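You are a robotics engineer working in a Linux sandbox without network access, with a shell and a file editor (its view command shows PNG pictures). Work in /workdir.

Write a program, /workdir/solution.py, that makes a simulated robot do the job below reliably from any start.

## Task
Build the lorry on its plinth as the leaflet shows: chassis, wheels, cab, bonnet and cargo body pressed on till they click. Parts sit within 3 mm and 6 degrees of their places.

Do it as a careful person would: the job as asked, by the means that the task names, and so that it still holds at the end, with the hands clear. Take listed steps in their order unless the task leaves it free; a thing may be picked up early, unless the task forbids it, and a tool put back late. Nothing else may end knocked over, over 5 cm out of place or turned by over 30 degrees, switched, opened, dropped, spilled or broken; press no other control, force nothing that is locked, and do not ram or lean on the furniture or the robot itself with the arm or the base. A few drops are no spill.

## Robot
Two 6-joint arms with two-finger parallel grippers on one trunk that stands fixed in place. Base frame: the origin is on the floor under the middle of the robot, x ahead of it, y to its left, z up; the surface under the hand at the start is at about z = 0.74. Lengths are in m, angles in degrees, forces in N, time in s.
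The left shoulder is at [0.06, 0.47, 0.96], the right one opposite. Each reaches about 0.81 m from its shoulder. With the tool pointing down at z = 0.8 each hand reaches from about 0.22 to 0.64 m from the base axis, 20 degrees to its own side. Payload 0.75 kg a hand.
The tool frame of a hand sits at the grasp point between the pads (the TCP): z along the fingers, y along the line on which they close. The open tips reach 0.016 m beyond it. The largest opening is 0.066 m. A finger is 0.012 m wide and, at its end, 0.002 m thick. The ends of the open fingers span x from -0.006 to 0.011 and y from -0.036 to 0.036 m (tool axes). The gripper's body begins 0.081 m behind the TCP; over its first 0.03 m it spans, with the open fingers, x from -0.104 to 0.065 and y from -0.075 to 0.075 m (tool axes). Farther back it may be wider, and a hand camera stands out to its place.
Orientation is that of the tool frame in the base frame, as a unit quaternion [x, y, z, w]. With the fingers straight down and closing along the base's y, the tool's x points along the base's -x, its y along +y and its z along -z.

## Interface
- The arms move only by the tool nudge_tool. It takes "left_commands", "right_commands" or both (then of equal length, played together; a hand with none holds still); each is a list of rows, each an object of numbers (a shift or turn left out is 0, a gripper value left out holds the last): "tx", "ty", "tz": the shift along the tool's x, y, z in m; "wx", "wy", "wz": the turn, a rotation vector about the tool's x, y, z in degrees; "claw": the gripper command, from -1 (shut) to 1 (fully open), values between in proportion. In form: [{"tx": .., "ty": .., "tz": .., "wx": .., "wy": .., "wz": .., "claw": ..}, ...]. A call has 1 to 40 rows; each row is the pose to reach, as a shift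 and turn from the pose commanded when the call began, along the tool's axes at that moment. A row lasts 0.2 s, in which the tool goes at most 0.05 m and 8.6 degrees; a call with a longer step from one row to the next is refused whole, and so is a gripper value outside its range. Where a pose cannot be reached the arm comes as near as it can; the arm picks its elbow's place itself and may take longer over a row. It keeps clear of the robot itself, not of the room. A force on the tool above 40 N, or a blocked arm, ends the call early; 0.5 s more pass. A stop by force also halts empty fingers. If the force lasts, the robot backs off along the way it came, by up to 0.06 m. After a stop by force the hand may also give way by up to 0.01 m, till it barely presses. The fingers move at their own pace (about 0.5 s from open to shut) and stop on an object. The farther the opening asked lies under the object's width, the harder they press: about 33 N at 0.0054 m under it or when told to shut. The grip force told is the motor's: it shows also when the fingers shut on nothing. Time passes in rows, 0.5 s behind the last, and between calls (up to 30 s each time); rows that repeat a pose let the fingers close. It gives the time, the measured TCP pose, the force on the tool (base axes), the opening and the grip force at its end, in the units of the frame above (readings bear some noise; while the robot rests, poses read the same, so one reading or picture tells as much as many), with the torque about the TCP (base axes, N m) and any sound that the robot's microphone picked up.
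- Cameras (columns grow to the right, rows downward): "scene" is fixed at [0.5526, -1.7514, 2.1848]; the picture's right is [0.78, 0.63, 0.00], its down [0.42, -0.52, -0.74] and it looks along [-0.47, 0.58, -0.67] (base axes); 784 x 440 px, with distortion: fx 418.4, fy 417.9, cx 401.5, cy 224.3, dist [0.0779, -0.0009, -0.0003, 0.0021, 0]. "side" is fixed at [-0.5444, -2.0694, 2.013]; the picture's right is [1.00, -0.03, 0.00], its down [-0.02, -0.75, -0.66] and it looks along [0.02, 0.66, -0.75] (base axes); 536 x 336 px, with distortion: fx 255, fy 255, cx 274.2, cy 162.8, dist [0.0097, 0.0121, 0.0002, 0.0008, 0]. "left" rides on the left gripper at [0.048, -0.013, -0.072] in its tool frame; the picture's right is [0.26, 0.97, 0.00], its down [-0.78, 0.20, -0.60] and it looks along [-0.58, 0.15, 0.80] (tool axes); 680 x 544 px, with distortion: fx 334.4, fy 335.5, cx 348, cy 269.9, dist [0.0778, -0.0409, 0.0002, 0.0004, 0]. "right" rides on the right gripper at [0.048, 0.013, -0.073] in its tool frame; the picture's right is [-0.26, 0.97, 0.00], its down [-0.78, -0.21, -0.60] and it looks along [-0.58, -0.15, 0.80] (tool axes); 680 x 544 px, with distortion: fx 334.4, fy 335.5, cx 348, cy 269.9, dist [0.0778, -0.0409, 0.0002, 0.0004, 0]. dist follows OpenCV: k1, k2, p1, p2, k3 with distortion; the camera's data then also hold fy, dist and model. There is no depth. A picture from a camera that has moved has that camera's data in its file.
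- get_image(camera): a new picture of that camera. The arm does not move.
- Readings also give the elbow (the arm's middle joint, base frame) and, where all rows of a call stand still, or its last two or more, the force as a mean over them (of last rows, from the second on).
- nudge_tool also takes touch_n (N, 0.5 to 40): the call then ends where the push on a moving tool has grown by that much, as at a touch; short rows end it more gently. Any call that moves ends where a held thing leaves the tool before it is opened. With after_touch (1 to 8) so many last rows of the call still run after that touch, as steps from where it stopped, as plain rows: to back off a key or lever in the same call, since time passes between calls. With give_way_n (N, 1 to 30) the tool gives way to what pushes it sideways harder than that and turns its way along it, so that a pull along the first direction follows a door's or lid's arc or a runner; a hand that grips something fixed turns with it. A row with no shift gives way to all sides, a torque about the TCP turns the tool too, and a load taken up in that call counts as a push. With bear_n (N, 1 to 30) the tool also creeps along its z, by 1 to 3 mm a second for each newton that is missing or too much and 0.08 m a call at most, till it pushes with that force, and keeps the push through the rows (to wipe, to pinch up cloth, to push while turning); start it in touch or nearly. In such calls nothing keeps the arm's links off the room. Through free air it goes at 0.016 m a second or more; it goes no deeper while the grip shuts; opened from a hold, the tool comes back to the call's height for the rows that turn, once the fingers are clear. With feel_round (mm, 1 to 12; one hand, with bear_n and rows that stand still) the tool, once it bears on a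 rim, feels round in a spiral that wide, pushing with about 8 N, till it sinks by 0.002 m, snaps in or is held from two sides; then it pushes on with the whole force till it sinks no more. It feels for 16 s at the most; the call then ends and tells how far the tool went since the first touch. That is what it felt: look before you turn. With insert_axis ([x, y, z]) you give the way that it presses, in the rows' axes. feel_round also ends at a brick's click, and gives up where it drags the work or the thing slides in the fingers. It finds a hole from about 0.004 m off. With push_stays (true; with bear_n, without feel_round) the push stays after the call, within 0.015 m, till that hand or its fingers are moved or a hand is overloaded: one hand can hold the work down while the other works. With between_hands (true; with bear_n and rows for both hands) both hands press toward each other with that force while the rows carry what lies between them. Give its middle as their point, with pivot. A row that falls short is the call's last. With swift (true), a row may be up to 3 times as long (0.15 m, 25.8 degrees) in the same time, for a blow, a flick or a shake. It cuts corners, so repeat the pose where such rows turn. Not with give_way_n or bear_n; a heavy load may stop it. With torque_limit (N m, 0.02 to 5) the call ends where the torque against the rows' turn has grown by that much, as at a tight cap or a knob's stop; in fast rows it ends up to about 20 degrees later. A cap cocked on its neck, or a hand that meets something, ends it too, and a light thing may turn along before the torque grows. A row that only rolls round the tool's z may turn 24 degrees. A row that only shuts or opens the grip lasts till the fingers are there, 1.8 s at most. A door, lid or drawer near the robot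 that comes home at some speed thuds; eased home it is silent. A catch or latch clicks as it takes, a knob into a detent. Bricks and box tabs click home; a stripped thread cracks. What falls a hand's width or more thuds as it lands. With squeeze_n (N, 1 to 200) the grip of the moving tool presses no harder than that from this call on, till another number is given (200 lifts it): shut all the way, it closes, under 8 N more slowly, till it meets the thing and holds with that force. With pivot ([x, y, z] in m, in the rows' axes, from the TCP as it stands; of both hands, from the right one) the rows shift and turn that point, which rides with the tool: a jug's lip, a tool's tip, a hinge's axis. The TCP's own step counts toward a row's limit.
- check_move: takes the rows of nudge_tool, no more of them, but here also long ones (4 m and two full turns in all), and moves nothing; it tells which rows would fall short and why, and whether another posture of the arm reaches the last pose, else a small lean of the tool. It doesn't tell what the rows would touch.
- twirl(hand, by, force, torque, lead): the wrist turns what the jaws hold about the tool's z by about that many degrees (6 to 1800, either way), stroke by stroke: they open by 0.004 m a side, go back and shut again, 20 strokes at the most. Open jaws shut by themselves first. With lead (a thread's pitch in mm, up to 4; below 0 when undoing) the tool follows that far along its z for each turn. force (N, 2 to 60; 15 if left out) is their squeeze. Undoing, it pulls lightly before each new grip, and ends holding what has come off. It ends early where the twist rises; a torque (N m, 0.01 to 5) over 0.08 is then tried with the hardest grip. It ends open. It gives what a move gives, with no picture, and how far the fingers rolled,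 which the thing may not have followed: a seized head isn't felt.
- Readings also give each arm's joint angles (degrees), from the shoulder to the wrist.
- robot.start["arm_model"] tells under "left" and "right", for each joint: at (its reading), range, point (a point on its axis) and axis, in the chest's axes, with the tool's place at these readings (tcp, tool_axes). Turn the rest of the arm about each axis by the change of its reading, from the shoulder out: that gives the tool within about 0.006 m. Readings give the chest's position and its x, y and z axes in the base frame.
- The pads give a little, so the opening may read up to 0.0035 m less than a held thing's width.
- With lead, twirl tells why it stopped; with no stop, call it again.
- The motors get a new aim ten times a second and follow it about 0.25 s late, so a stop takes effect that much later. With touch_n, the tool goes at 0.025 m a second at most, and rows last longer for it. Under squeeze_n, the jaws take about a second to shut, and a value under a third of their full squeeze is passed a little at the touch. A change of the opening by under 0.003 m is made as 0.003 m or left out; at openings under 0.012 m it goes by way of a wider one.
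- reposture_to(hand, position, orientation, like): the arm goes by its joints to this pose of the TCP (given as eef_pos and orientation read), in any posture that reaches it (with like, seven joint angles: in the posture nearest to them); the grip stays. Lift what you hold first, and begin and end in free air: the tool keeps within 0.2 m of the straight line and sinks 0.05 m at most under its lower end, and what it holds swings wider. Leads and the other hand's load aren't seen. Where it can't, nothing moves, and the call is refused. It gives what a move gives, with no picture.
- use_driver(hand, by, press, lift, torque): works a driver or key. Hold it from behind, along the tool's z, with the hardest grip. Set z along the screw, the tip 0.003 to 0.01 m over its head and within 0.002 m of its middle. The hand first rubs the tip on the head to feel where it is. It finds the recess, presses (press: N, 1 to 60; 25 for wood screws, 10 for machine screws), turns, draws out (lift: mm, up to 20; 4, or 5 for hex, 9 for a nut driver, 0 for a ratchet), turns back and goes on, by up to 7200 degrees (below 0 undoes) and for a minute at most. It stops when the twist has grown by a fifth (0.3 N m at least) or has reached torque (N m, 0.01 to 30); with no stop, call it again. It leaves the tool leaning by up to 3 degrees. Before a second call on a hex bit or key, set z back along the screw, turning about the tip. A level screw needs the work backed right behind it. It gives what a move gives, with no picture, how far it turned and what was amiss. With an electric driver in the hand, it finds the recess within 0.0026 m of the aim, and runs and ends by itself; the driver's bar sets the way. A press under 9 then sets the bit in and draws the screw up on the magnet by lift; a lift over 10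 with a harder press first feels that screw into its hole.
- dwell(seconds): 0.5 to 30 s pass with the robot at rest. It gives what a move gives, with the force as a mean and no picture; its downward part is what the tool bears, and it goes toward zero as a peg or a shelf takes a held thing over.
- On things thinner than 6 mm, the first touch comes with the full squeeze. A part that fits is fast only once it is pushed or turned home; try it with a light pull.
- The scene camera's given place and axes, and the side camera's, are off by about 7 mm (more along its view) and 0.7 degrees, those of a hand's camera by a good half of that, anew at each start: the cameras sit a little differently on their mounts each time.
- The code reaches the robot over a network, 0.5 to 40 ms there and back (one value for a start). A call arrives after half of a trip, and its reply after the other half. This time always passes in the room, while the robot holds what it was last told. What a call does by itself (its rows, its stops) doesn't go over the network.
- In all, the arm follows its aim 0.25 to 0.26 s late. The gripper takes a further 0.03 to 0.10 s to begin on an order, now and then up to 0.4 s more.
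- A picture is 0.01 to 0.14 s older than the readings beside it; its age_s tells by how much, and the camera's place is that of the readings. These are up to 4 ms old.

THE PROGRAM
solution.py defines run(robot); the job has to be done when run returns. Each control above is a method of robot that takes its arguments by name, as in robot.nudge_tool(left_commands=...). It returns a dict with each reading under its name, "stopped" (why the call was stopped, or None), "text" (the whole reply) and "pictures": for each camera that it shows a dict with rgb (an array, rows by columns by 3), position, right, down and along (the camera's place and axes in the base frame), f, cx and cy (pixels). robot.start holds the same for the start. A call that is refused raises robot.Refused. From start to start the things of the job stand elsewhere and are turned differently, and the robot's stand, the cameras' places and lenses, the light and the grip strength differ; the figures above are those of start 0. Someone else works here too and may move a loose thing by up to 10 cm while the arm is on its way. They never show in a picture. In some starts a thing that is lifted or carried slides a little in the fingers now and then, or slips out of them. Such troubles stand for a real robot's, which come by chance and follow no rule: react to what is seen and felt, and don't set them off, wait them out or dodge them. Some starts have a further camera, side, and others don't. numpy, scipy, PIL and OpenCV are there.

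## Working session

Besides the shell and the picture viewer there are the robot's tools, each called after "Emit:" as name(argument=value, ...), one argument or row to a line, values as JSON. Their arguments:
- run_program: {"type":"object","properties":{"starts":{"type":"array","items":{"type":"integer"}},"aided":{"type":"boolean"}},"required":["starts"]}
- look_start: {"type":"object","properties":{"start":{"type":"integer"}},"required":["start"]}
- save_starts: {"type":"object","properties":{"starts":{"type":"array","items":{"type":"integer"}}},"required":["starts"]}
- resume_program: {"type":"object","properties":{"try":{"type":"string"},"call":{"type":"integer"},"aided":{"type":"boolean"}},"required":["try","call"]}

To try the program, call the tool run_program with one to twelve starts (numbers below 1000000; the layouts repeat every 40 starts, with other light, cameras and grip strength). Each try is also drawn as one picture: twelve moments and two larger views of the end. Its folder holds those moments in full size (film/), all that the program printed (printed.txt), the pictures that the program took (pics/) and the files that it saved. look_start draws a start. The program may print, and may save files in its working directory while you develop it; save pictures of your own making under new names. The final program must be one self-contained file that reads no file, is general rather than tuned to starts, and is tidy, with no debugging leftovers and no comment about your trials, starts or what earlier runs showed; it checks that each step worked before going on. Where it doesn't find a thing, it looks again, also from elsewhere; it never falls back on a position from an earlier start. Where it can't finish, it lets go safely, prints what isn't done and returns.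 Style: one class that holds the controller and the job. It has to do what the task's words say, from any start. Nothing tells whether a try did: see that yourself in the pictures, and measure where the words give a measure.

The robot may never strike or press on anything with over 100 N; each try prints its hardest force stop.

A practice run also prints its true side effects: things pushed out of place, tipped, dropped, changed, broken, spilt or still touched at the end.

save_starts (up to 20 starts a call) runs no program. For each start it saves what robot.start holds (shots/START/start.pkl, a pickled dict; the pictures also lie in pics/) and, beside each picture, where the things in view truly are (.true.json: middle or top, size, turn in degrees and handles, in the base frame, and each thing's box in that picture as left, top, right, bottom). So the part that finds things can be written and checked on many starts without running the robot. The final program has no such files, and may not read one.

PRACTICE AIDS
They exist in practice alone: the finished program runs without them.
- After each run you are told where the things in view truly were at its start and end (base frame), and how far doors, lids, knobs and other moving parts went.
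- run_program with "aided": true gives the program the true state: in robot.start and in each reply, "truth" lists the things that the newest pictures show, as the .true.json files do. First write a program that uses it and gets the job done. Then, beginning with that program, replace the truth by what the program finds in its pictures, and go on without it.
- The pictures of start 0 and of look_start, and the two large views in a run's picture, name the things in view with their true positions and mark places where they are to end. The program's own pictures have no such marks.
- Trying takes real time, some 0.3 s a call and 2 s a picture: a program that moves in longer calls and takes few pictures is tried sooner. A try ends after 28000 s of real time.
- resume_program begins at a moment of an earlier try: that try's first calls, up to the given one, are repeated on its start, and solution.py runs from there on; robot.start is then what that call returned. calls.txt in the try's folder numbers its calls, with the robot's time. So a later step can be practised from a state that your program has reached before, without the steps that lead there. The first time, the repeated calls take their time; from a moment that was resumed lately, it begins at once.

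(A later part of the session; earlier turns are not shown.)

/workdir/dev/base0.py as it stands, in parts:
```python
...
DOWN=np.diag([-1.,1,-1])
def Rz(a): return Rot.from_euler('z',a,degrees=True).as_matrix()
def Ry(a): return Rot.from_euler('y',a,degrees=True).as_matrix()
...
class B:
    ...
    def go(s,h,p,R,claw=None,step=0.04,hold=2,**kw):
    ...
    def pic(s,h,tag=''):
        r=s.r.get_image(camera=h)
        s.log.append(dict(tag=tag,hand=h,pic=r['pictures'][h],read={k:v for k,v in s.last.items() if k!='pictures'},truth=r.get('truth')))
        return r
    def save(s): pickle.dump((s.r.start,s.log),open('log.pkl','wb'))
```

Emit:
run_program(
  starts=[0],
  aided=true,
)

```text
start 0: the program ran to its end; ended at 21 s after 22 calls; force stops 0; side effects: none; picture: runs/004_start0/film.png
truly, at the start (base frame, m): slate plinth middle [0.505, 0.102, 0.768], turned -92.0 degrees; lorry engine middle [0.388, 0.367, 0.765], turned -90.0 degrees; lorry radiator middle [0.382, 0.437, 0.77], turned -90.0 degrees; lorry seat middle [0.558, 0.507, 0.77], turned -90.0 degrees; lorry seat middle [0.558, 0.445, 0.77], turned -90.0 degrees; steering column middle [0.471, 0.552, 0.759], turned -15.0 degrees; lorry windscreen middle [0.635, -0.176, 0.767], turned -85.0 degrees; cab roof middle [0.602, -0.057, 0.756], turned -85.0 degrees; lorry fuel tank middle [0.632, 0.493, 0.763], turned -90.0 degrees; oil drum middle [0.504, -0.059, 0.769], turned -134.0 degrees; oil drum middle [0.339, -0.225, 0.769], turned -103.0 degrees; tailgate middle [0.593, -0.18, 0.761], turned -85.0 degrees; lorry chassis middle [0.508, 0.267, 0.764], turned -90.0 degrees; lorry cab middle [0.628, 0.385, 0.787], turned -90.0 degrees; lorry bonnet middle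 [0.477, 0.401, 0.773], turned -90.0 degrees; cargo body middle [0.397, -0.078, 0.772], turned -85.0 degrees
truly, at the end (base frame, m): slate plinth middle [0.505, 0.102, 0.768], turned -92.0 degrees; lorry engine middle [0.388, 0.367, 0.765], turned -90.0 degrees; lorry seat middle [0.558, 0.507, 0.77], turned -90.0 degrees; lorry seat middle [0.558, 0.445, 0.77], turned -90.0 degrees; lorry windscreen middle [0.635, -0.176, 0.767], turned -85.0 degrees; cab roof middle [0.602, -0.057, 0.756], turned -85.0 degrees; lorry fuel tank middle [0.632, 0.493, 0.763], turned -90.0 degrees; oil drum middle [0.504, -0.059, 0.769], turned -134.0 degrees; oil drum middle [0.339, -0.225, 0.769], turned -103.0 degrees; tailgate middle [0.593, -0.18, 0.761], turned -85.0 degrees; lorry chassis middle [0.508, 0.267, 0.764], turned -90.0 degrees; lorry cab middle [0.628, 0.385, 0.787], turned -90.0 degrees; lorry bonnet middle [0.477, 0.401, 0.773], turned -90.0 degrees; cargo body middle [0.397, -0.078, 0.772], turned -85.0 degrees; lorry wheel middle [0.482, 0.503, 0.774], turned 150.0 degrees; lorry wheel middle [0.388, -0.31, 0.774], turned 155.0 degrees
977, 1.016]
right_orientation: [0.0, 1.0, 0.001, -0.009]
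right_force: [3.5, 2.7, 1.5]
right_mean force: [3.23, 1.79, 0.95]
right_ft_torque: [-0.06, 0.06, -0.01]
right_gripper_width: 0.0659
right_grip_force: 0.2
right_joint angles: [30.3, -2.9, 0.0, 101.9, 0.6, 81.8, 30.2]
right_elbow: [0.0978, -0.448, 1.263]
right joints allow a turn about the tool's z of: [140.0, -200.0]
chest position: [-0.0002, -0.0, 0.96]
chest axes: [[1.0, 0.0, 0.0], [0.0, 1.0, 0.0], [0.0, 0.0, 1.0]]
dict_keys(['stopped', 'text', 'time', 'left_eef_pos', 'left_orientation', 'left_force', 'left_mean force', 'left_ft_torque', 'left_gripper_width', 'left_grip_force', 'left_joint angles', 'left_elbow', 'right_eef_pos', 'right_orientation', 'right_force', 'right_mean force', 'right_ft_torque', 'right_gripper_width', 'right_grip_force', 'right_joint angles', 'right_elbow', "right joints allow a turn about the tool's z of", 'chest position', 'chest axes', 'truth', 'pictures'])
taken dict_keys(['stopped', 'text', 'taken', 'truth', 'pictures'])
left cmd [0.58 0.2  1.02] err mm [-2.6  2.3 -1.3] rot [0.4  0.45 0.17] F [-4.6, 2.4, -0.6] q [30.4, 23.5, 0.0, 71.8, -11.4, 51.9, 19.9] None []
left cmd [0.58 0.1  1.02] err mm [-0.6  1.6 -0.2] rot [ 0.3  -0.01 -0.08] F [-5.2, 4.5, -1.9] q [39.7, 38.2, 0.0, 47.0, -15.7, 63.4, 27.5] None []
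left cmd [ 0.58 -0.    1.02] err mm [ 0.8 56.7 -4.3] rot [0.69 0.42 0.02] F [-2.6, 2.4, -0.8] q [43.1, 54.9, 0.0, 16.3, -16.2, 78.3, 26.9] None []
left cmd [0.58 0.2  0.95] err mm [ -2.6  55.  -19.6] rot [ 1.05  1.8  -0.18] F [4.3, -2.6, -0.3] q [24.6, 23.7, 0.0, 88.3, -9.7, 35.8, 15.5] None []
left cmd [0.58 0.1  0.95] err mm [-2.3 57.6 -0.6] rot [ 0.3  -0.01 -0.08] F [-3.9, 3.9, -1.1] q [34.8, 30.9, 0.0, 73.3, -16.6, 43.8, 28.3] None []
left cmd [ 0.58 -0.    0.95] err mm [ 1.7 56.8 -2.9] rot [ 0.46  0.08 -0.16] F [-5.7, 5.8, -1.7] q [43.1, 48.2, 0.0, 42.7, -18.5, 59.2, 33.0] None []
left cmd [0.58 0.2  0.9 ] err mm [ -2.6  56.9 -16.6] rot [ 1.16  1.78 -0.14] F [5.1, -1.9, -1.4] q [24.4, 27.5, 0.0, 92.0, -11.6, 28.5, 17.6] None []
left cmd [0.58 0.1  0.9 ] err mm [-1.7 58.   1.2] rot [ 0.19  0.   -0.12] F [-3.5, 3.7, -0.7] q [34.7, 34.0, 0.0, 77.5, -19.1, 36.9, 31.6] None []
left cmd [ 0.58 -0.    0.9 ] err mm [ 1.1 57.4 -1.9] rot [ 0.46  0.08 -0.16] F [-5.1, 5.1, -0.7] q [43.1, 49.3, 0.0, 49.9, -20.5, 51.2, 36.5] None []
left cmd [0.45 0.1  0.98] err mm [  2.   55.3 -13.5] rot [1.61 1.02 0.04] F [4.4, -3.4, -0.6] q [45.5, 13.0, 0.0, 97.8, -25.9, 43.0, 45.2] None []
```

```bash
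cd /workdir; ls -R runs/004_start0 | head -70; head -c 1200 runs/004_start0/printed.txt; cat runs/004_start0/calls.txt | head; cat > dev/sheet.py <<'EOF'
import sys,pickle,cv2,numpy as np
def sheet(ims,cols,out,scale=1.0,labels=None):
    ims=[cv2.resize(i,None,fx=scale,fy=scale,interpolation=cv2.INTER_CUBIC if scale>1 else cv2.INTER_AREA) for i in ims]
    H=max(i.shape[0] for i in ims);W=max(i.shape[1] for i in ims)
    rows=(len(ims)+cols-1)//cols
    S=np.zeros((rows*H,cols*W,3),np.uint8)
    for k,i in enumerate(ims):
        i=i.copy()
        if labels is not None: cv2.putText(i,str(labels[k]),(4,16),0,0.5,(0,255,255),1)
        S[k//cols*H:k//cols*H+i.shape[0],k%cols*W:k%cols*W+i.shape[1]]=i
    cv2.imwrite(out,S)
if __name__=='__main__':
    st,log=pickle.load(open(sys.argv[1]+'/log.pkl','rb'))
    idx=eval(sys.argv[2]); cols=int(sys.argv[3]); sc=float(sys.argv[4])
    sheet([log[i]['pic']['rgb'][::-1,::-1,::-1] for i in idx],cols,'/tmp/a.png',sc,list(idx))
EOF
python3 dev/sheet.py runs/004_start0 'range(1,11)' 4 0.7
```

```text
runs/004_start0:
calls.txt
film
film.png
log.pkl
pics
printed.txt
solution.py

runs/004_start0/film:
00_0s.png
01_0s.png
02_5s.png
03_5s.png
04_10s.png
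05_10s.png
06_16s.png
07_16s.png
08_21s.png
09_21s.png
10_21s.png
11_21s.png

runs/004_start0/pics:
000_left.json
000_left.png
000_right.json
000_right.png
000_scene.json
000_scene.png
000_side.json
000_side.png
002_right.json
002_right.png
005_left.json
005_left.png
007_left.json
007_left.png
009_left.json
009_left.png
012_left.json
012_left.png
014_left.json
014_left.png
016_left.json
016_left.png
019_left.json
019_left.png
021_left.json
021_left.png
023_left.json
023_left.png
026_left.json
026_left.png
['Refused', '__class__', '__copy__', '__deepcopy__', '__delattr__', '__dict__', '__dir__', '__doc__', '__eq__', '__firstlineno__', '__format__', '__ge__', '__getattr__', '__getattribute__', '__getstate__', '__gt__', '__hash__', '__init__', '__init_subclass__', '__le__', '__lt__', '__module__', '__ne__', '__new__', '__reduce__', '__reduce_ex__', '__repr__', '__setattr__', '__sizeof__', '__static_attributes__', '__str__', '__subclasshook__', '__weakref__', '_answer', '_n', 'start']
[{'name': 'slate plinth', 'centre': [0.505, 0.102, 0.768], 'size': [0.144, 0.31, 0.057], 'yaw': -92.0, 'tilt': 0, 'foot_top_z': [0.74, 0.797]}, {'name': 'lorry engine', 'centre': [0.388, 0.367, 0.765], 'size': [0.026, 0.044, 0.035], 'yaw': -90.0, 'tilt': 0, 'foot_top_z': [0.748, 0.783]}, {'name': 'lorry radiator', 'centre': [0.382, 0.437, 0.77], 'size': [0.044, 0.012, 0.044], 'yaw': -90.0, 'tilt': 0, 'foot_top_z': [0.748, 0.792]}, {'name': 'lorry seat', 'centre': [0.558, 0.507, 0.77], 'size': [0.026, 0.024, 0.044], 'yaw': -90.0, 'tilt': 0, 'foot_top_z': [0.748, 0.792]}, {'name': 'lorry seat', 'centre': [0.558, 0.445, 0.77], 'size': [0.026, 0.024, 0.044], 'yaw': -90.0, 'tilt': 0, 'foot_top_z': [0.748, 0.7921 2.6 s nudge_tool
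2 2.6 s get_image
3 5.4 s nudge_tool
4 5.4 s get_image
5 6.9 s nudge_tool
6 7.0 s get_image
7 8.1 s nudge_tool
8 8.1 s get_image
9 10.5 s nudge_tool
10 10.5 s get_image
```

View /tmp/a.png

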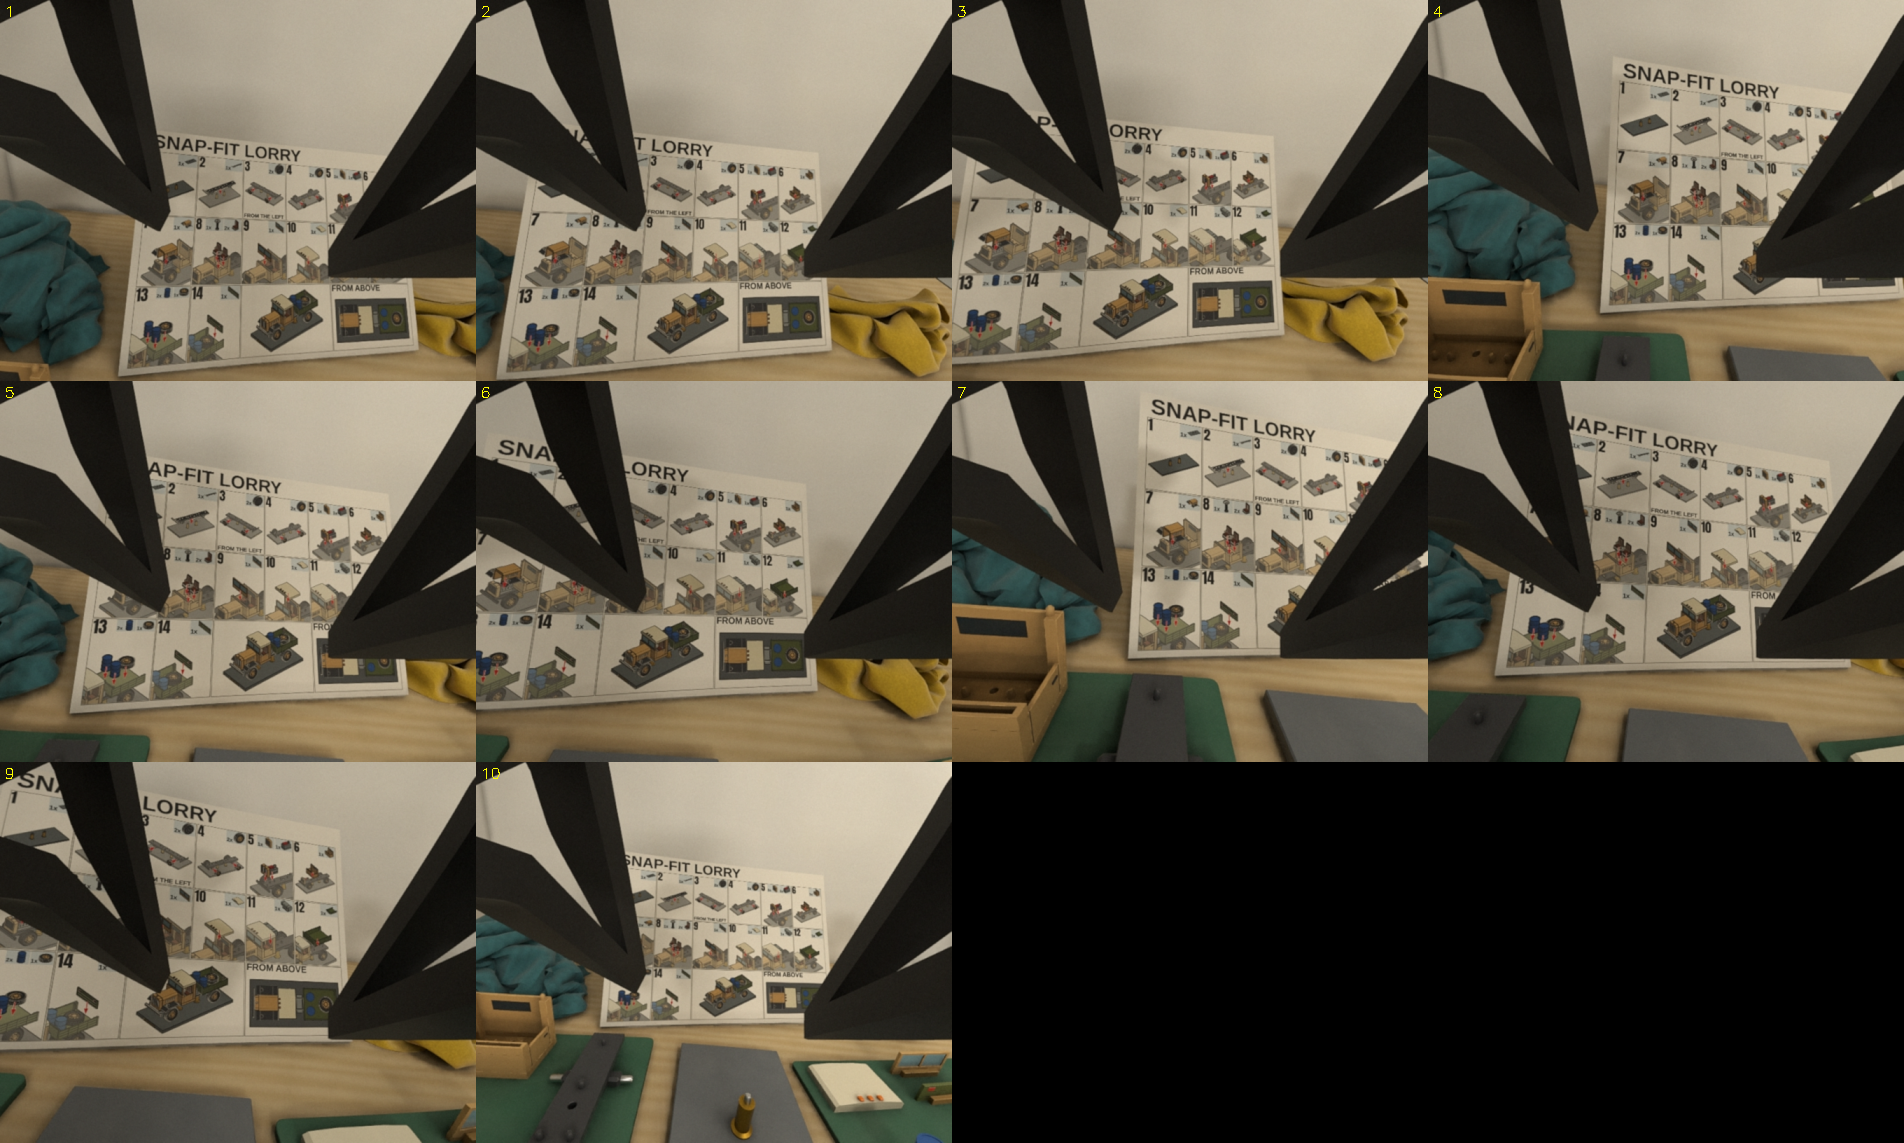

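```bash
cd /workdir; cat > dev/cam.py <<'EOF'
import numpy as np, cv2
def K(p): return np.array([[p['f'],0,p['cx']],[0,p['fy'],p['cy']],[0,0,1.]])
def Rc(p):
    R=np.array([p['right'],p['down'],p['along']],float).T
    u,_,v=np.linalg.svd(R); return u@v
def rays(p,uv):
    n=cv2.undistortPoints(np.array(uv,float).reshape(-1,1,2),K(p),np.array(p['dist'],float)).reshape(-1,2)
    d=np.c_[n,np.ones(len(n))]@Rc(p).T
    return d/np.linalg.norm(d,axis=1)[:,None]
def proj(p,X):
    Xc=(np.array(X,float).reshape(-1,3)-p['position'])@Rc(p)
    return cv2.projectPoints(Xc,np.zeros(3),np.zeros(3),K(p),np.array(p['dist'],float))[0].reshape(-1,2)
def tri(obs):
    A=np.zeros((3,3));b=np.zeros(3)
    for p,uv in obs:
        d=rays(p,uv)[0];M=np.eye(3)-np.outer(d,d);A+=M;b+=M@p['position']
    return np.linalg.solve(A,b)
EOF
python3 - <<'EOF'
import sys; sys.path.insert(0,'dev')
from cam import *
import pickle
st,log=pickle.load(open('runs/004_start0/log.pkl','rb'))
def u(i,x,y):
    k=i-1; x-=476*(k%4); y-=381*(k//4)
    return log[i]['pic'],[679-x/0.7,543-y/0.7]
print('BL',tri([u(1,118,376),u(4,1600,312),u(10,600,1026),u(7,1128,657),u(5,69,714)]))
print('BR',tri([u(1,418,349),u(2,831,349),u(3,1284,335),u(6,817,690)]))
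print('TR',tri([u(2,818,154),u(3,1273,137),u(6,806,484),u(9,339,829),u(10,823,876)]))
print('TL',tri([u(4,1613,57),u(7,1140,392),u(6,487,433)]))
print(log[0]['truth'])
am=st['arm_model']['left']
P=np.array(am['point']); print(np.linalg.norm(np.diff(P,axis=0),axis=1), np.linalg.norm(P[-1]-am['tcp']))
EOF
```

```text
BL [0.69058999 0.28984813 0.74430919]
BR [ 0.7593823  -0.14236445  0.73467688]
TR [ 0.90429588 -0.11207161  1.00981859]
TL [0.83248763 0.31099699 1.00322815]
[{'name': 'slate plinth', 'centre': [0.505, 0.102, 0.768], 'size': [0.144, 0.31, 0.057], 'yaw': -92.0, 'tilt': 0, 'foot_top_z': [0.74, 0.797]}, {'name': 'lorry engine', 'centre': [0.388, 0.367, 0.765], 'size': [0.026, 0.044, 0.035], 'yaw': -90.0, 'tilt': 0, 'foot_top_z': [0.748, 0.783]}, {'name': 'lorry radiator', 'centre': [0.382, 0.437, 0.77], 'size': [0.044, 0.012, 0.044], 'yaw': -90.0, 'tilt': 0, 'foot_top_z': [0.748, 0.792]}, {'name': 'lorry seat', 'centre': [0.558, 0.507, 0.77], 'size': [0.026, 0.024, 0.044], 'yaw': -90.0, 'tilt': 0, 'foot_top_z': [0.748, 0.792]}, {'name': 'lorry seat', 'centre': [0.558, 0.445, 0.77], 'size': [0.026, 0.024, 0.044], 'yaw': -90.0, 'tilt': 0, 'foot_top_z': [0.748, 0.792]}, {'name': 'steering column', 'centre': [0.471, 0.552, 0.759], 'size': [0.023, 0.023, 0.039], 'yaw': -15.0, 'tilt': 0, 'foot_top_z': [0.74, 0.779]}, {'name': 'lorry windscreen', 'centre': [0.635, -0.176, 0.767], 'size': [0.084, 0.004, 0.038], 'yaw': -85.0, 'tilt': 0, 'foot_top_z': [0.748, 0.786]}, {'name': 'cab roof', 'centre': [0.602, -0.057, 0.756], 'size': [0.092, 0.058, 0.016], 'yaw': -85.0, 'tilt': 0, 'foot_top_z': [0.748, 0.764]}, {'name': 'lorry fuel tank', 'centre': [0.632, 0.493, 0.763], 'size': [0.056, 0.02, 0.031], 'yaw': -90.0, 'tilt': 0, 'foot_top_z': [0.748, 0.779]}, {'name': 'oil drum',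 'centre': [0.504, -0.059, 0.769], 'size': [0.028, 0.028, 0.042], 'yaw': -134.0, 'tilt': 0, 'foot_top_z': [0.748, 0.79]}, {'name': 'oil drum', 'centre': [0.339, -0.225, 0.769], 'size': [0.028, 0.028, 0.042], 'yaw': -103.0, 'tilt': 0, 'foot_top_z': [0.748, 0.79]}, {'name': 'tailgate', 'centre': [0.593, -0.18, 0.761], 'size': [0.092, 0.004, 0.026], 'yaw': -85.0, 'tilt': 0, 'foot_top_z': [0.748, 0.774]}, {'name': 'lorry chassis', 'centre': [0.508, 0.267, 0.764], 'size': [0.088, 0.288, 0.032], 'yaw': -90.0, 'tilt': 0, 'foot_top_z': [0.748, 0.78]}, {'name': 'lorry cab', 'centre': [0.628, 0.385, 0.787], 'size': [0.092, 0.06, 0.079], 'yaw': -90.0, 'tilt': 0, 'foot_top_z': [0.748, 0.827]}, {'name': 'lorry bonnet', 'centre': [0.477, 0.401, 0.773], 'size': [0.104, 0.07, 0.05], 'yaw': -90.0, 'tilt': 0, 'foot_top_z': [0.748, 0.798]}, {'name': 'cargo body', 'centre': [0.397, -0.078, 0.772], 'size': [0.1, 0.12, 0.048], 'yaw': -85.0, 'tilt': 0, 'foot_top_z': [0.748, 0.796]}]
[0.048      0.         0.30582292 0.20005159 0.10001385 0.10470406] 0.0950021052398314
```

```bash
cd /workdir; cat > dev/kin.py <<'EOF'
import numpy as np
from scipy.spatial.transform import Rotation as Rot
def fk(am,q):
    R=np.eye(3);t=np.zeros(3)
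    for i in range(7):
        ax=np.array(am['axis'][i])
        if not ax.any(): continue
        Ri=Rot.from_rotvec(ax/np.linalg.norm(ax)*np.radians(q[i]-am['at'][i])).as_matrix()
        p=np.array(am['point'][i]); t=t+R@(p-Ri@p); R=R@Ri
    return R@am['tcp']+t+[0,0,0.96],R@np.array(am['tool_axes']).T
EOF
python3 - <<'EOF'
import sys; sys.path.insert(0,'dev')
from cam import *; from kin import *
import pickle
st,log=pickle.load(open('runs/004_start0/log.pkl','rb'))
for l in log[1:]:
    p,R=fk(st['arm_model']['left'],l['read']['left_joint angles'])
    Rm=Rot.from_quat(l['read']['left_orientation']).as_matrix()
    print((p-l['read']['left_eef_pos']).round(4),Rot.from_matrix(R@Rm.T).as_rotvec(degrees=True).round(2), (Rm.T@(l['pic']['position']-l['read']['left_eef_pos'])).round(4), (Rm.T@Rc(l['pic'])).round(3).T.tolist())
d=pickle.load(open('shots/3/start.pkl','rb'))
p=d['pictures']['scene']
for uv in [(395,118),(523,148)]:
    r=rays(p,uv)[0]; print(p['position']+r*(0.745-p['position'][2])/r[2])
for uv in [(410,2),(572,28)]:
    r=rays(p,uv)[0]; print(p['position']+r*(1.008-p['position'][2])/r[2])
EOF
```

```text
[-0.0001  0.0003  0.0002] [-0.02  0.02  0.05] [ 0.0478 -0.0126 -0.0725] [[0.256, 0.967, 0.001], [-0.775, 0.206, -0.597], [-0.578, 0.152, 0.802]]
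[-0.0001  0.0001  0.0005] [ 0.04 -0.   -0.07] [ 0.0477 -0.0125 -0.0728] [[0.255, 0.967, 0.001], [-0.776, 0.205, -0.597], [-0.577, 0.152, 0.802]]
[0.0003 0.0004 0.0002] [-0.06 -0.03  0.03] [ 0.0476 -0.0125 -0.0726] [[0.257, 0.967, 0.002], [-0.775, 0.207, -0.598], [-0.578, 0.152, 0.802]]
[ 0.0003 -0.0004  0.0006] [ 0.03 -0.08  0.07] [ 0.0475 -0.0126 -0.0725] [[0.256, 0.967, -0.001], [-0.776, 0.205, -0.597], [-0.577, 0.154, 0.802]]
[0.0003 0.0006 0.0001] [ 0.04 -0.03  0.01] [ 0.0478 -0.0124 -0.0726] [[0.255, 0.967, 0.001], [-0.776, 0.205, -0.597], [-0.578, 0.151, 0.802]]
[-0.0003 -0.0001 -0.0004] [ 0.09  0.08 -0.01] [ 0.0476 -0.0121 -0.0724] [[0.255, 0.967, 0.0], [-0.775, 0.205, -0.598], [-0.578, 0.153, 0.802]]
[-0.0001 -0.0005 -0.0001] [-0.03  0.04 -0.03] [ 0.0477 -0.0125 -0.0725] [[0.257, 0.967, 0.001], [-0.775, 0.206, -0.597], [-0.577, 0.152, 0.802]]
[0.0001 0.0008 0.0004] [0.16 0.05 0.07] [ 0.0476 -0.0123 -0.0727] [[0.255, 0.967, -0.001], [-0.776, 0.204, -0.597], [-0.577, 0.153, 0.802]]
[ 0.0001 -0.0004  0.0006] [-0.05 -0.06  0.03] [ 0.0478 -0.0128 -0.0723] [[0.257, 0.967, 0.0], [-0.775, 0.206, -0.598], [-0.578, 0.153, 0.802]]
[ 0.0003  0.0005 -0.0005] [0.01 0.   0.11] [ 0.048  -0.0124 -0.0722] [[0.256, 0.967, 0.001], [-0.775, 0.206, -0.598], [-0.578, 0.153, 0.802]]
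[0.59621568 0.26368916 0.745     ]
[ 0.58396129 -0.15566069  0.745     ]
[0.74152928 0.26145393 1.008     ]
[ 0.73280653 -0.15569936  1.008     ]
```

```bash
cd /workdir; cat dev/base0.py > solution.py; cat >> solution.py <<'EOF'
def run(robot):
    b=B(robot)
    b.go('right',[0.35,-0.3,1.02],DOWN)
    BL=np.array([0.59,0.264,0.745]);BR=np.array([0.58,-0.156,0.745]);up=np.array([0.14,0,0.263])
    n=np.cross(BR-BL,up); n/=np.linalg.norm(n); n*=-np.sign(n[0])
    for h,us,yaw in (('left',(0.1,0.3,0.5),-15),('right',(0.9,0.7),15)):
        R=Rz(yaw)@Ry(-15)@DOWN
        sg=-1 if h=='left' else 1
        c=np.array([0.048,0.013*sg,-0.0725]); ax=np.array([-0.578,-0.152*sg,0.802]); dn=np.array([-0.775,-0.205*sg,-0.597])
        d=R@(ax-0.25*dn); d/=np.linalg.norm(d)
        for k,v in enumerate((0.78,0.48,0.17)):
            for u in (us if k%2==0 else us[::-1]):
                T=BL+(BR-BL)*u+up*v
                dist=0.165
                p=T-d*dist-R@c
                print('clear',(p-BL)@n,p[2])
                if p[2]<0.845: p[2]=0.845
                b.go(h,p,R); b.pic(h)
        b.go(h,[0.38,-0.35*sg,1.0],DOWN)
    b.save()
EOF
```

```text
(no output)
```

Emit:
run_program(
  starts=[3],
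)

```text
start 3: the program ran to its end; ended at 32 s after 33 calls; force stops 0; side effects: none; picture: runs/005_start3/film.png
truly, at the start (base frame, m): slate plinth middle [0.362, 0.045, 0.768], turned -89.0 degrees; lorry engine middle [0.433, 0.502, 0.763], turned -167.0 degrees; lorry radiator middle [0.265, 0.483, 0.77], turned -7.0 degrees; lorry seat middle [0.443, 0.436, 0.77], turned 100.0 degrees; lorry seat middle [0.392, 0.429, 0.77], turned 152.0 degrees; steering column middle [0.391, 0.288, 0.767], turned 71.0 degrees; lorry windscreen middle [0.5, -0.253, 0.767], turned -90.0 degrees; cab roof middle [0.478, -0.131, 0.756], turned -90.0 degrees; lorry fuel tank middle [0.482, 0.443, 0.763], turned -90.0 degrees; oil drum middle [0.402, -0.144, 0.769], turned 48.0 degrees; oil drum middle [0.42, -0.303, 0.769], turned -130.0 degrees; tailgate middle [0.458, -0.253, 0.761], turned -90.0 degrees; lorry chassis middle [0.365, 0.188, 0.764], turned 91.0 degrees; lorry cab middle [0.478, 0.335, 0.787], turned -90.0 degrees; lorry bonnet middle [0.327, 0.351, 0.773], turned -90.0 degrees; cargo body middle [0.272, -0.108, 0.772], turned -91.0 degrees
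truly, at the end (base frame, m): slate plinth middle [0.362, 0.045, 0.768], turned -89.0 degrees; lorry engine middle [0.433, 0.502, 0.763], turned -167.0 degrees; lorry radiator middle [0.265, 0.483, 0.77], turned -7.0 degrees; lorry seat middle [0.443, 0.436, 0.77], turned 100.0 degrees; lorry seat middle [0.392, 0.429, 0.77], turned 152.0 degrees; steering column middle [0.391, 0.288, 0.767], turned 71.0 degrees; lorry windscreen middle [0.5, -0.253, 0.767], turned -90.0 degrees; cab roof middle [0.478, -0.131, 0.756], turned -90.0 degrees; lorry fuel tank middle [0.482, 0.443, 0.763], turned -90.0 degrees; oil drum middle [0.402, -0.144, 0.769], turned 48.0 degrees; oil drum middle [0.42, -0.303, 0.769], turned -130.0 degrees; tailgate middle [0.458, -0.253, 0.761], turned -90.0 degrees; lorry chassis middle [0.365, 0.188, 0.764], turned 91.0 degrees; lorry cab middle [0.478, 0.335, 0.787], turned -90.0 degrees; lorry bonnet middle [0.327, 0.351, 0.773], turned -90.0 degrees; cargo body middle [0.272, -0.108, 0.772], turned -91.0 degrees
09996212033404 0.9447848309313961
left cmd [0.6209 0.1437 0.9448] err mm [-60.6 186.3 -13.4] rot [0.91 3.92 2.3 ] F [5.7, -1.7, -0.1] q [15.9, 27.3, 0.0, 76.5, -0.6, 65.3, 3.3] None []
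clear 0.06409996212033404 0.9447848309313961
left cmd [0.6229 0.2277 0.9448] err mm [-64.2 186.  -11.9] rot [0.48 3.97 2.13] F [5.4, 0.0, -0.3] q [5.7, 23.8, 0.0, 82.0, 2.0, 63.4, -7.8] None []
clear 0.06409996212033399 0.863254830931396
left cmd [0.5795 0.2277 0.8633] err mm [-68.7 187.1  -5.7] rot [0.55 3.73 2.26] F [4.9, -0.6, -0.6] q [6.3, 21.3, 0.0, 101.9, 2.2, 45.7, -7.9] None []
clear 0.06409996212033399 0.863254830931396
left cmd [0.5775 0.1437 0.8633] err mm [-66.5 187.5   5.7] rot [0.35 2.25 2.27] F [-3.9, 1.8, -0.4] q [17.5, 22.3, 0.0, 98.0, -1.2, 47.1, 5.5] None []
clear 0.06409996212033399 0.863254830931396
left cmd [0.5755 0.0597 0.8633] err mm [-62.7 188.2   4.3] rot [0.46 2.24 2.28] F [-3.4, 1.7, 0.5] q [27.4, 28.0, 0.0, 88.6, -4.0, 51.2, 16.8] None []
left cmd [0.38 0.35 1.  ] err mm [-63.9 177.5  10.7] rot [-0.23  2.29  2.06] F [3.1, 0.3, -0.2] q [-12.5, -15.8, 0.0, 116.3, -0.3, 81.8, -10.3] None []
clear 0.0638604618379661 1.023684830931396
right cmd [ 0.6569 -0.1197  1.0237] err mm [-94.9 -57.6   1.7] rot [ 0.44  5.06 -4.89] F [-1.5, -1.0, -1.0] q [31.0, 52.0, 0.0, 13.6, -2.4, 104.4, 20.2] None []
clear 0.0638604618379661 1.023684830931396
right cmd [ 0.6589 -0.0357  1.0237] err mm [ -96.7 -141.3    0.8] rot [ 0.35  4.93 -4.9 ] F [0.6, 0.1, -0.5] q [31.0, 52.8, 0.0, 12.1, -2.4, 105.1, 20.2] None []
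clear 0.06386046183796609 0.9447848309313961
right cmd [ 0.6169 -0.0357  0.9448] err mm [-103.3 -137.5  -13.4] rot [-0.85  6.74 -4.67] F [5.8, 3.9, 0.0] q [34.2, 34.2, 0.0, 64.5, -2.8, 73.4, 24.5] None []
clear 0.06386046183796609 0.9447848309313961
right cmd [ 0.6149 -0.1197  0.9448] err mm [-112.1 -134.    -8.7] rot [-0.49  6.56 -4.63] F [3.8, 3.6, 0.9] q [26.6, 23.4, 0.0, 81.7, -1.6, 66.5, 16.9] None []
clear 0.06386046183796604 0.863254830931396
right cmd [ 0.5715 -0.1197  0.8633] err mm [-119.7 -133.6   -3. ] rot [-0.46  6.33 -4.63] F [3.4, 2.3, -1.7] q [29.8, 21.3, 0.0, 100.9, -2.5, 49.3, 21.1] None []
clear 0.06386046183796604 0.863254830931396
right cmd [ 0.5735 -0.0357  0.8633] err mm [-112.6 -135.6    8.7] rot [ 0.4   5.05 -4.55] F [-2.8, -2.7, 0.0] q [38.1, 28.3, 0.0, 86.8, -4.2, 55.4, 29.9] None []
right cmd [ 0.38 -0.35  1.  ] err mm [-122.  -116.    21.2] rot [ 1.03  5.05 -4.7 ] F [2.3, 0.3, 0.2] q [0.0, -26.9, 0.0, 123.5, 1.2, 88.5, 4.6] None []
```

```bash
cd /workdir; python3 dev/sheet.py $(ls -d runs/*_start3 | tail -1) 'range(0,15)' 5 0.55
```

```text
(no output)
```

View /tmp/a.png

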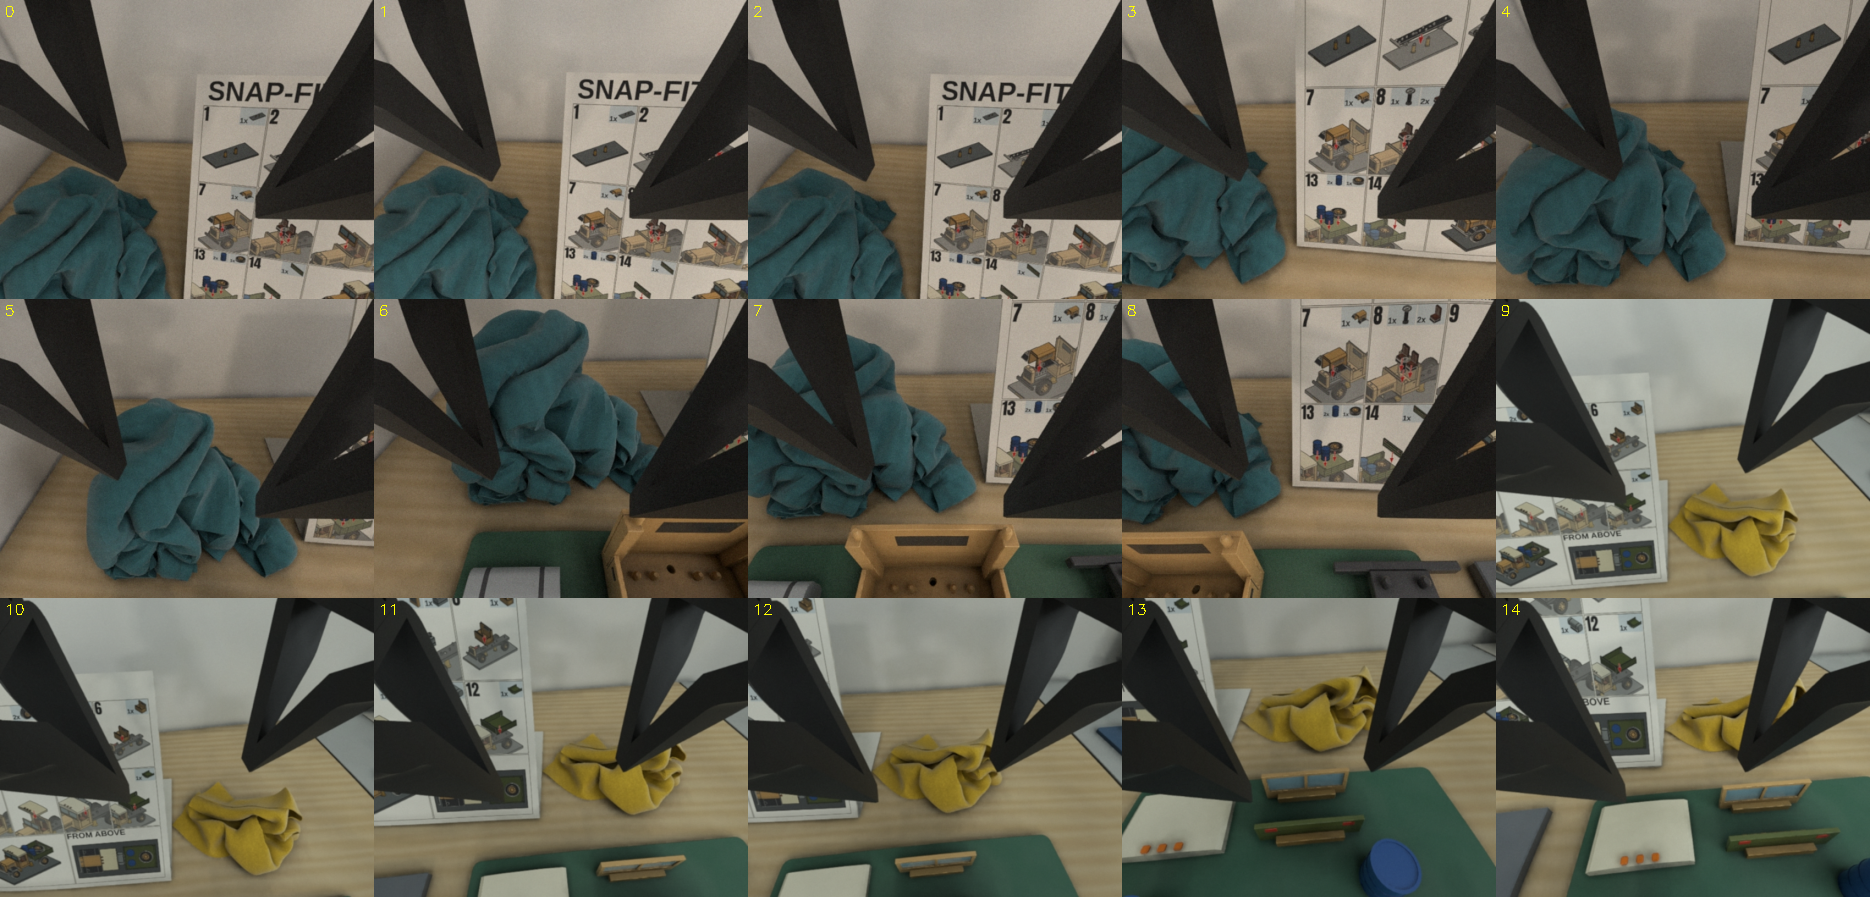

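```bash
cd /workdir; cat >> dev/base0.py <<'EOF'
SG={'left':-1,'right':1}
L1,L2,L3,A0=0.30594,0.3,0.1997,11.31
def fk(h,q):
    s=SG[h]; B0=Rz(s*q[0]); ez=np.array([0,0,1.])
    E=np.array([0.06,-s*0.47,0.96])+B0@Ry(q[1]+A0)@ez*L1
    F=B0@Ry(q[1]+q[2]); W=E+F@ez*L2
    R=F@Rz(s*q[3])@Ry(q[4])@Rz(s*q[5])
    return W+R@ez*L3,R
def ik(h,p,R):
    s=SG[h]; w=np.array(p)-R[:,2]*L3-[0.06,-s*0.47,0.96]
    q1=np.degrees(np.arctan2(w[1],w[0])); r=np.hypot(w[0],w[1]); d=np.hypot(r,w[2])
    c=(d*d-L1*L1-L2*L2)/(2*L1*L2)
    if abs(c)>1: return None
    e=np.arccos(c); a=np.arctan2(r,w[2])-np.arctan2(L2*np.sin(e),L1+L2*np.cos(e))
    q2=np.degrees(a)-A0; q3=np.degrees(e)+A0
    M=(Rz(q1)@Ry(q2+q3)).T@R
    q5=np.degrees(np.arccos(np.clip(M[2,2],-1,1))); q4=np.degrees(np.arctan2(M[1,2],M[0,2])); q6=np.degrees(np.arctan2(M[2,1],-M[2,0]))
    return np.array([s*q1,q2,q3,s*q4,q5,s*q6])
def ok(q): return q is not None and -100<q[1]<67 and 30<q[2]<170 and abs(q[3])<100 and 12<q[4]<120 and abs(q[5])<168
def camT(h):
    s=SG[h]
    C=np.array([[-0.256*s,0.967,0],[-0.775,-0.205*s,-0.597],[-0.578,-0.152*s,0.802]]).T
    u,_,v=np.linalg.svd(C); return np.array([0.0477,0.0125*s,-0.0725]),u@v
def view(h,T,d,dist,off=0.15,zmin=0.84,qref=None,extra=None):
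    """pose whose camera sees T along direction d"""
    c,C=camT(h); d=np.array(d,float); d/=np.linalg.norm(d)
    a=C@np.array([0,off,1.]); a/=np.linalg.norm(a)
    R0=Rot.align_vectors([d],[a])[0].as_matrix(); best=None
    for roll in range(0,360,10):
        R=Rot.from_rotvec(d*np.radians(roll)).as_matrix()@R0
        p=np.array(T)-d*dist-R@c; q=ik(h,p,R)
        if not ok(q): continue
        pts=np.array([[0,.036,.016],[0,-.036,.016]]+[[x,y,z] for x in(-.104,.065) for y in(-.075,.075) for z in(-.081,-.2)])@R.T+p
        if pts[:,2].min()<zmin: continue
        if extra and not extra(pts): continue
        cost=abs(q[3])+0.5*abs(q[5])+max(0,60-q[2])*2
        if qref is not None: cost+=0.5*np.abs(q-qref).sum()
        if best is None or cost<best[0]: best=(cost,p,R,q)
    return best
def goq(b,h,q,hold=2,claw=None):
    p0,R0=b.cmd[h]; q0=ik(h,p0,R0)
    for n in range(1,200):
        P=[fk(h,q0+(q-q0)*i/n) for i in range(n+1)]
        if all(np.linalg.norm(P[i+1][0]-P[i][0])<0.045 and Rot.from_matrix(P[i][1].T@P[i+1][1]).magnitude()<np.radians(8) for i in range(n)): break
    P=P[1:]+[P[-1]]*hold
    while P:
        seg,P=P[:40],P[40:]; p0,R0=b.cmd[h]
        rows=[dict(zip(('tx','ty','tz','wx','wy','wz'),map(float,np.r_[R0.T@(p-p0),Rot.from_matrix(R0.T@R).as_rotvec(degrees=True)]))) for p,R in seg]
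        if claw is not None:
            for r in rows: r['claw']=claw
        b.last=b.r.nudge_tool(**{h+'_commands':rows}); b.cmd[h]=seg[-1]
        if b.last['stopped']: print('STOP',b.last['stopped']); break
    qm=np.delete(b.last[h+'_joint angles'],2)
    b.qlog=getattr(b,'qlog',[])+[(h,q,qm,b.last[h+'_eef_pos'],b.last[h+'_orientation'])]
    print(h,q.round(1),(qm-q).round(1))
EOF
python3 - <<'EOF'
import sys; sys.path.insert(0,'dev')
from base0 import *
st,log=pickle.load(open('runs/005_start3/log.pkl','rb'))
for l in log[::2]:
    h=l['hand']; q=np.delete(l['read'][h+'_joint angles'],2); p,R=fk(h,q)
    Rm=Rot.from_quat(l['read'][h+'_orientation']).as_matrix()
    print((p-l['read'][h+'_eef_pos']).round(4),Rot.from_matrix(R@Rm.T).as_rotvec(degrees=True).round(2),(ik(h,l['read'][h+'_eef_pos'],Rm)-q).round(2))
BL=np.array([0.59,0.264,0.745]);BR=np.array([0.58,-0.156,0.745]);up=np.array([0.14,0,0.263])
n=np.cross(BR-BL,up); n/=np.linalg.norm(n); n*=-np.sign(n[0])
for h,us in (('left',(0.1,0.3,0.5)),('right',(0.9,0.7))):
    for v in (0.78,0.48,0.17):
        for u in us:
            T=BL+(BR-BL)*u+up*v
            r=view(h,T,-n+[0,0.15*SG[h],-0.5*(v<0.3)],0.15,zmin=0.79,extra=lambda P:((P-BL)@n).min()>0.025)
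            print(h,u,v,r and (r[1].round(3),r[3].round()))
EOF
```

```text
[ 0.0001  0.0005 -0.0001] [ 0.13 -0.02 -0.02] [ 0.01 -0.01 -0.01  0.12 -0.02  0.08]
[ 0.0002  0.0001 -0.0008] [ 0.1   0.12 -0.05] [ 0.01 -1.99  3.84  0.05 -2.    0.15]
[ 0.0003 -0.0006  0.    ] [ 0.02  0.06 -0.1 ] [-0.05 -0.14  0.25 -0.01 -0.17  0.05]
[ 0.0003 -0.0001 -0.    ] [ 0.06  0.01 -0.12] [-0.03 -0.05  0.08  0.05 -0.04  0.06]
[ 0.     -0.0004 -0.0001] [ 0.04  0.06 -0.06] [-0.04 -0.08  0.13  0.   -0.12  0.03]
[ 0.0004 -0.0004 -0.0002] [-0.03  0.1   0.06] [ 0.08 -1.71  3.39 -0.04 -1.78  0.19]
[ 0.0003 -0.0001 -0.0002] [-0.01  0.01 -0.01] [ 0.03 -0.07  0.07  0.   -0.01  0.01]
[-0.0001  0.0003 -0.0001] [-0.13  0.06  0.04] [-0.06 -0.1   0.15  0.08 -0.19 -0.05]
left 0.1 0.78 (array([0.635, 0.231, 0.965]), array([21., 47., 37.,  4., 78.,  1.]))
left 0.3 0.78 (array([0.647, 0.162, 0.987]), array([ 44.,  57.,  50., -95.,  72., -37.]))
left 0.5 0.78 None
left 0.1 0.48 (array([0.593, 0.231, 0.886]), array([23., 38., 69.,  4., 55.,  1.]))
left 0.3 0.48 (array([0.591, 0.147, 0.886]), array([31., 47., 52.,  1., 62., 11.]))
left 0.5 0.48 None
left 0.1 0.17 None
left 0.3 0.17 None
left 0.5 0.17 None
right 0.9 0.78 (array([ 0.641, -0.135,  0.989]), array([ 47.,  62.,  41., -96.,  74., -45.]))
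right 0.7 0.78 None
right 0.9 0.48 (array([ 0.584, -0.119,  0.887]), array([33., 48., 49.,  2., 62., 18.]))
right 0.7 0.48 None
right 0.9 0.17 None
right 0.7 0.17 None
```

```bash
cd /workdir; cat dev/base0.py > solution.py; cat >> solution.py <<'EOF'
def plan():
    BL=np.array([0.59,0.264,0.745]);BR=np.array([0.58,-0.156,0.745]);up=np.array([0.14,0,0.263])
    n=np.cross(BR-BL,up); n/=np.linalg.norm(n); n*=-np.sign(n[0]); out=[]
    for h,us in (('left',(0.1,0.26,0.42,0.58)),('right',(0.9,0.74))):
        qr=None
        for k,v in enumerate((0.74,0.46,0.17)):
            for u in (us if k%2==0 else us[::-1]):
                T=BL+(BR-BL)*u+up*v; r=None
                for dist in (0.135,0.15,0.17,0.2):
                    for dy,dz in ((.15,0),(.3,0),(.15,-.3),(.3,-.3),(.5,0),(.5,-.3),(.3,-.6),(.6,-.6),(.8,-.2)):
                        r=view(h,T,-n+[0,dy*SG[h],dz],dist,off=0.2,zmin=0.81,extra=lambda P:((P-BL)@n).min()>0.025)
                        if r and abs(r[3][3])<70: break
                        r=None
                    if r: break
                print(h,u,v,dist,dy,dz,r and r[3].round())
                if r: out.append((h,r[3]))
    return out
def run(robot):
    b=B(robot); P=plan()
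    home={'left':np.array([10,-10,105,0,85,10.]),'right':np.array([10,-10,105,0,85,10.])}
    goq(b,'right',home['right'])
    for h in ('left','right'):
        for hh,q in P:
            if hh==h: goq(b,h,q); b.pic(h)
        goq(b,h,ik(h,b.cmd[h][0]+[-0.05,0,0.1],b.cmd[h][1]))
        goq(b,h,home[h])
    b.save()
EOF
python3 -c "import solution; solution.plan()"
```

```text
left 0.1 0.74 0.15 0.15 0 [25. 51. 32. -7. 85. -4.]
left 0.26 0.74 0.15 0.5 0 [ 37.  45.  56. -57.  60. -25.]
left 0.42 0.74 0.17 0.15 0 [26. 42. 58. 48. 46. 16.]
left 0.58 0.74 0.2 0.15 0 [33. 41. 61. 56. 35. 19.]
left 0.58 0.46 0.17 0.15 0 [35. 48. 58. 38. 39. 20.]
left 0.42 0.46 0.15 0.3 0 [ 49.  64.  38. -68.  78. -22.]
left 0.26 0.46 0.135 0.15 0 [ 41.  64.  31. -47.  85. -14.]
left 0.1 0.46 0.135 0.15 0 [ 36.  50.  58. -49.  72.  -7.]
left 0.1 0.17 0.17 0.3 -0.6 [ 36.  47.  65. -38.  75. -26.]
left 0.26 0.17 0.17 0.3 -0.6 [ 43.  56.  50. -43.  83. -30.]
left 0.42 0.17 0.17 0.6 -0.6 [ 46.  56.  51. -46.  72. -33.]
left 0.58 0.17 0.2 0.15 -0.3 [37. 49. 60. 32. 50. 27.]
right 0.9 0.74 0.17 0.15 0 [26. 41. 56. 34. 52. 20.]
right 0.74 0.74 0.17 0.15 0 [31. 44. 56. 50. 37. 23.]
right 0.74 0.46 0.15 0.5 0 [ 50.  64.  37. -68.  71. -22.]
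right 0.9 0.46 0.15 0.3 0 [ 36.  53.  42. -10.  73.   1.]
right 0.9 0.17 0.17 0.6 -0.6 [ 44.  52.  58. -44.  71. -30.]
right 0.74 0.17 0.2 0.15 -0.3 [36. 46. 64. 29. 51. 27.]
```

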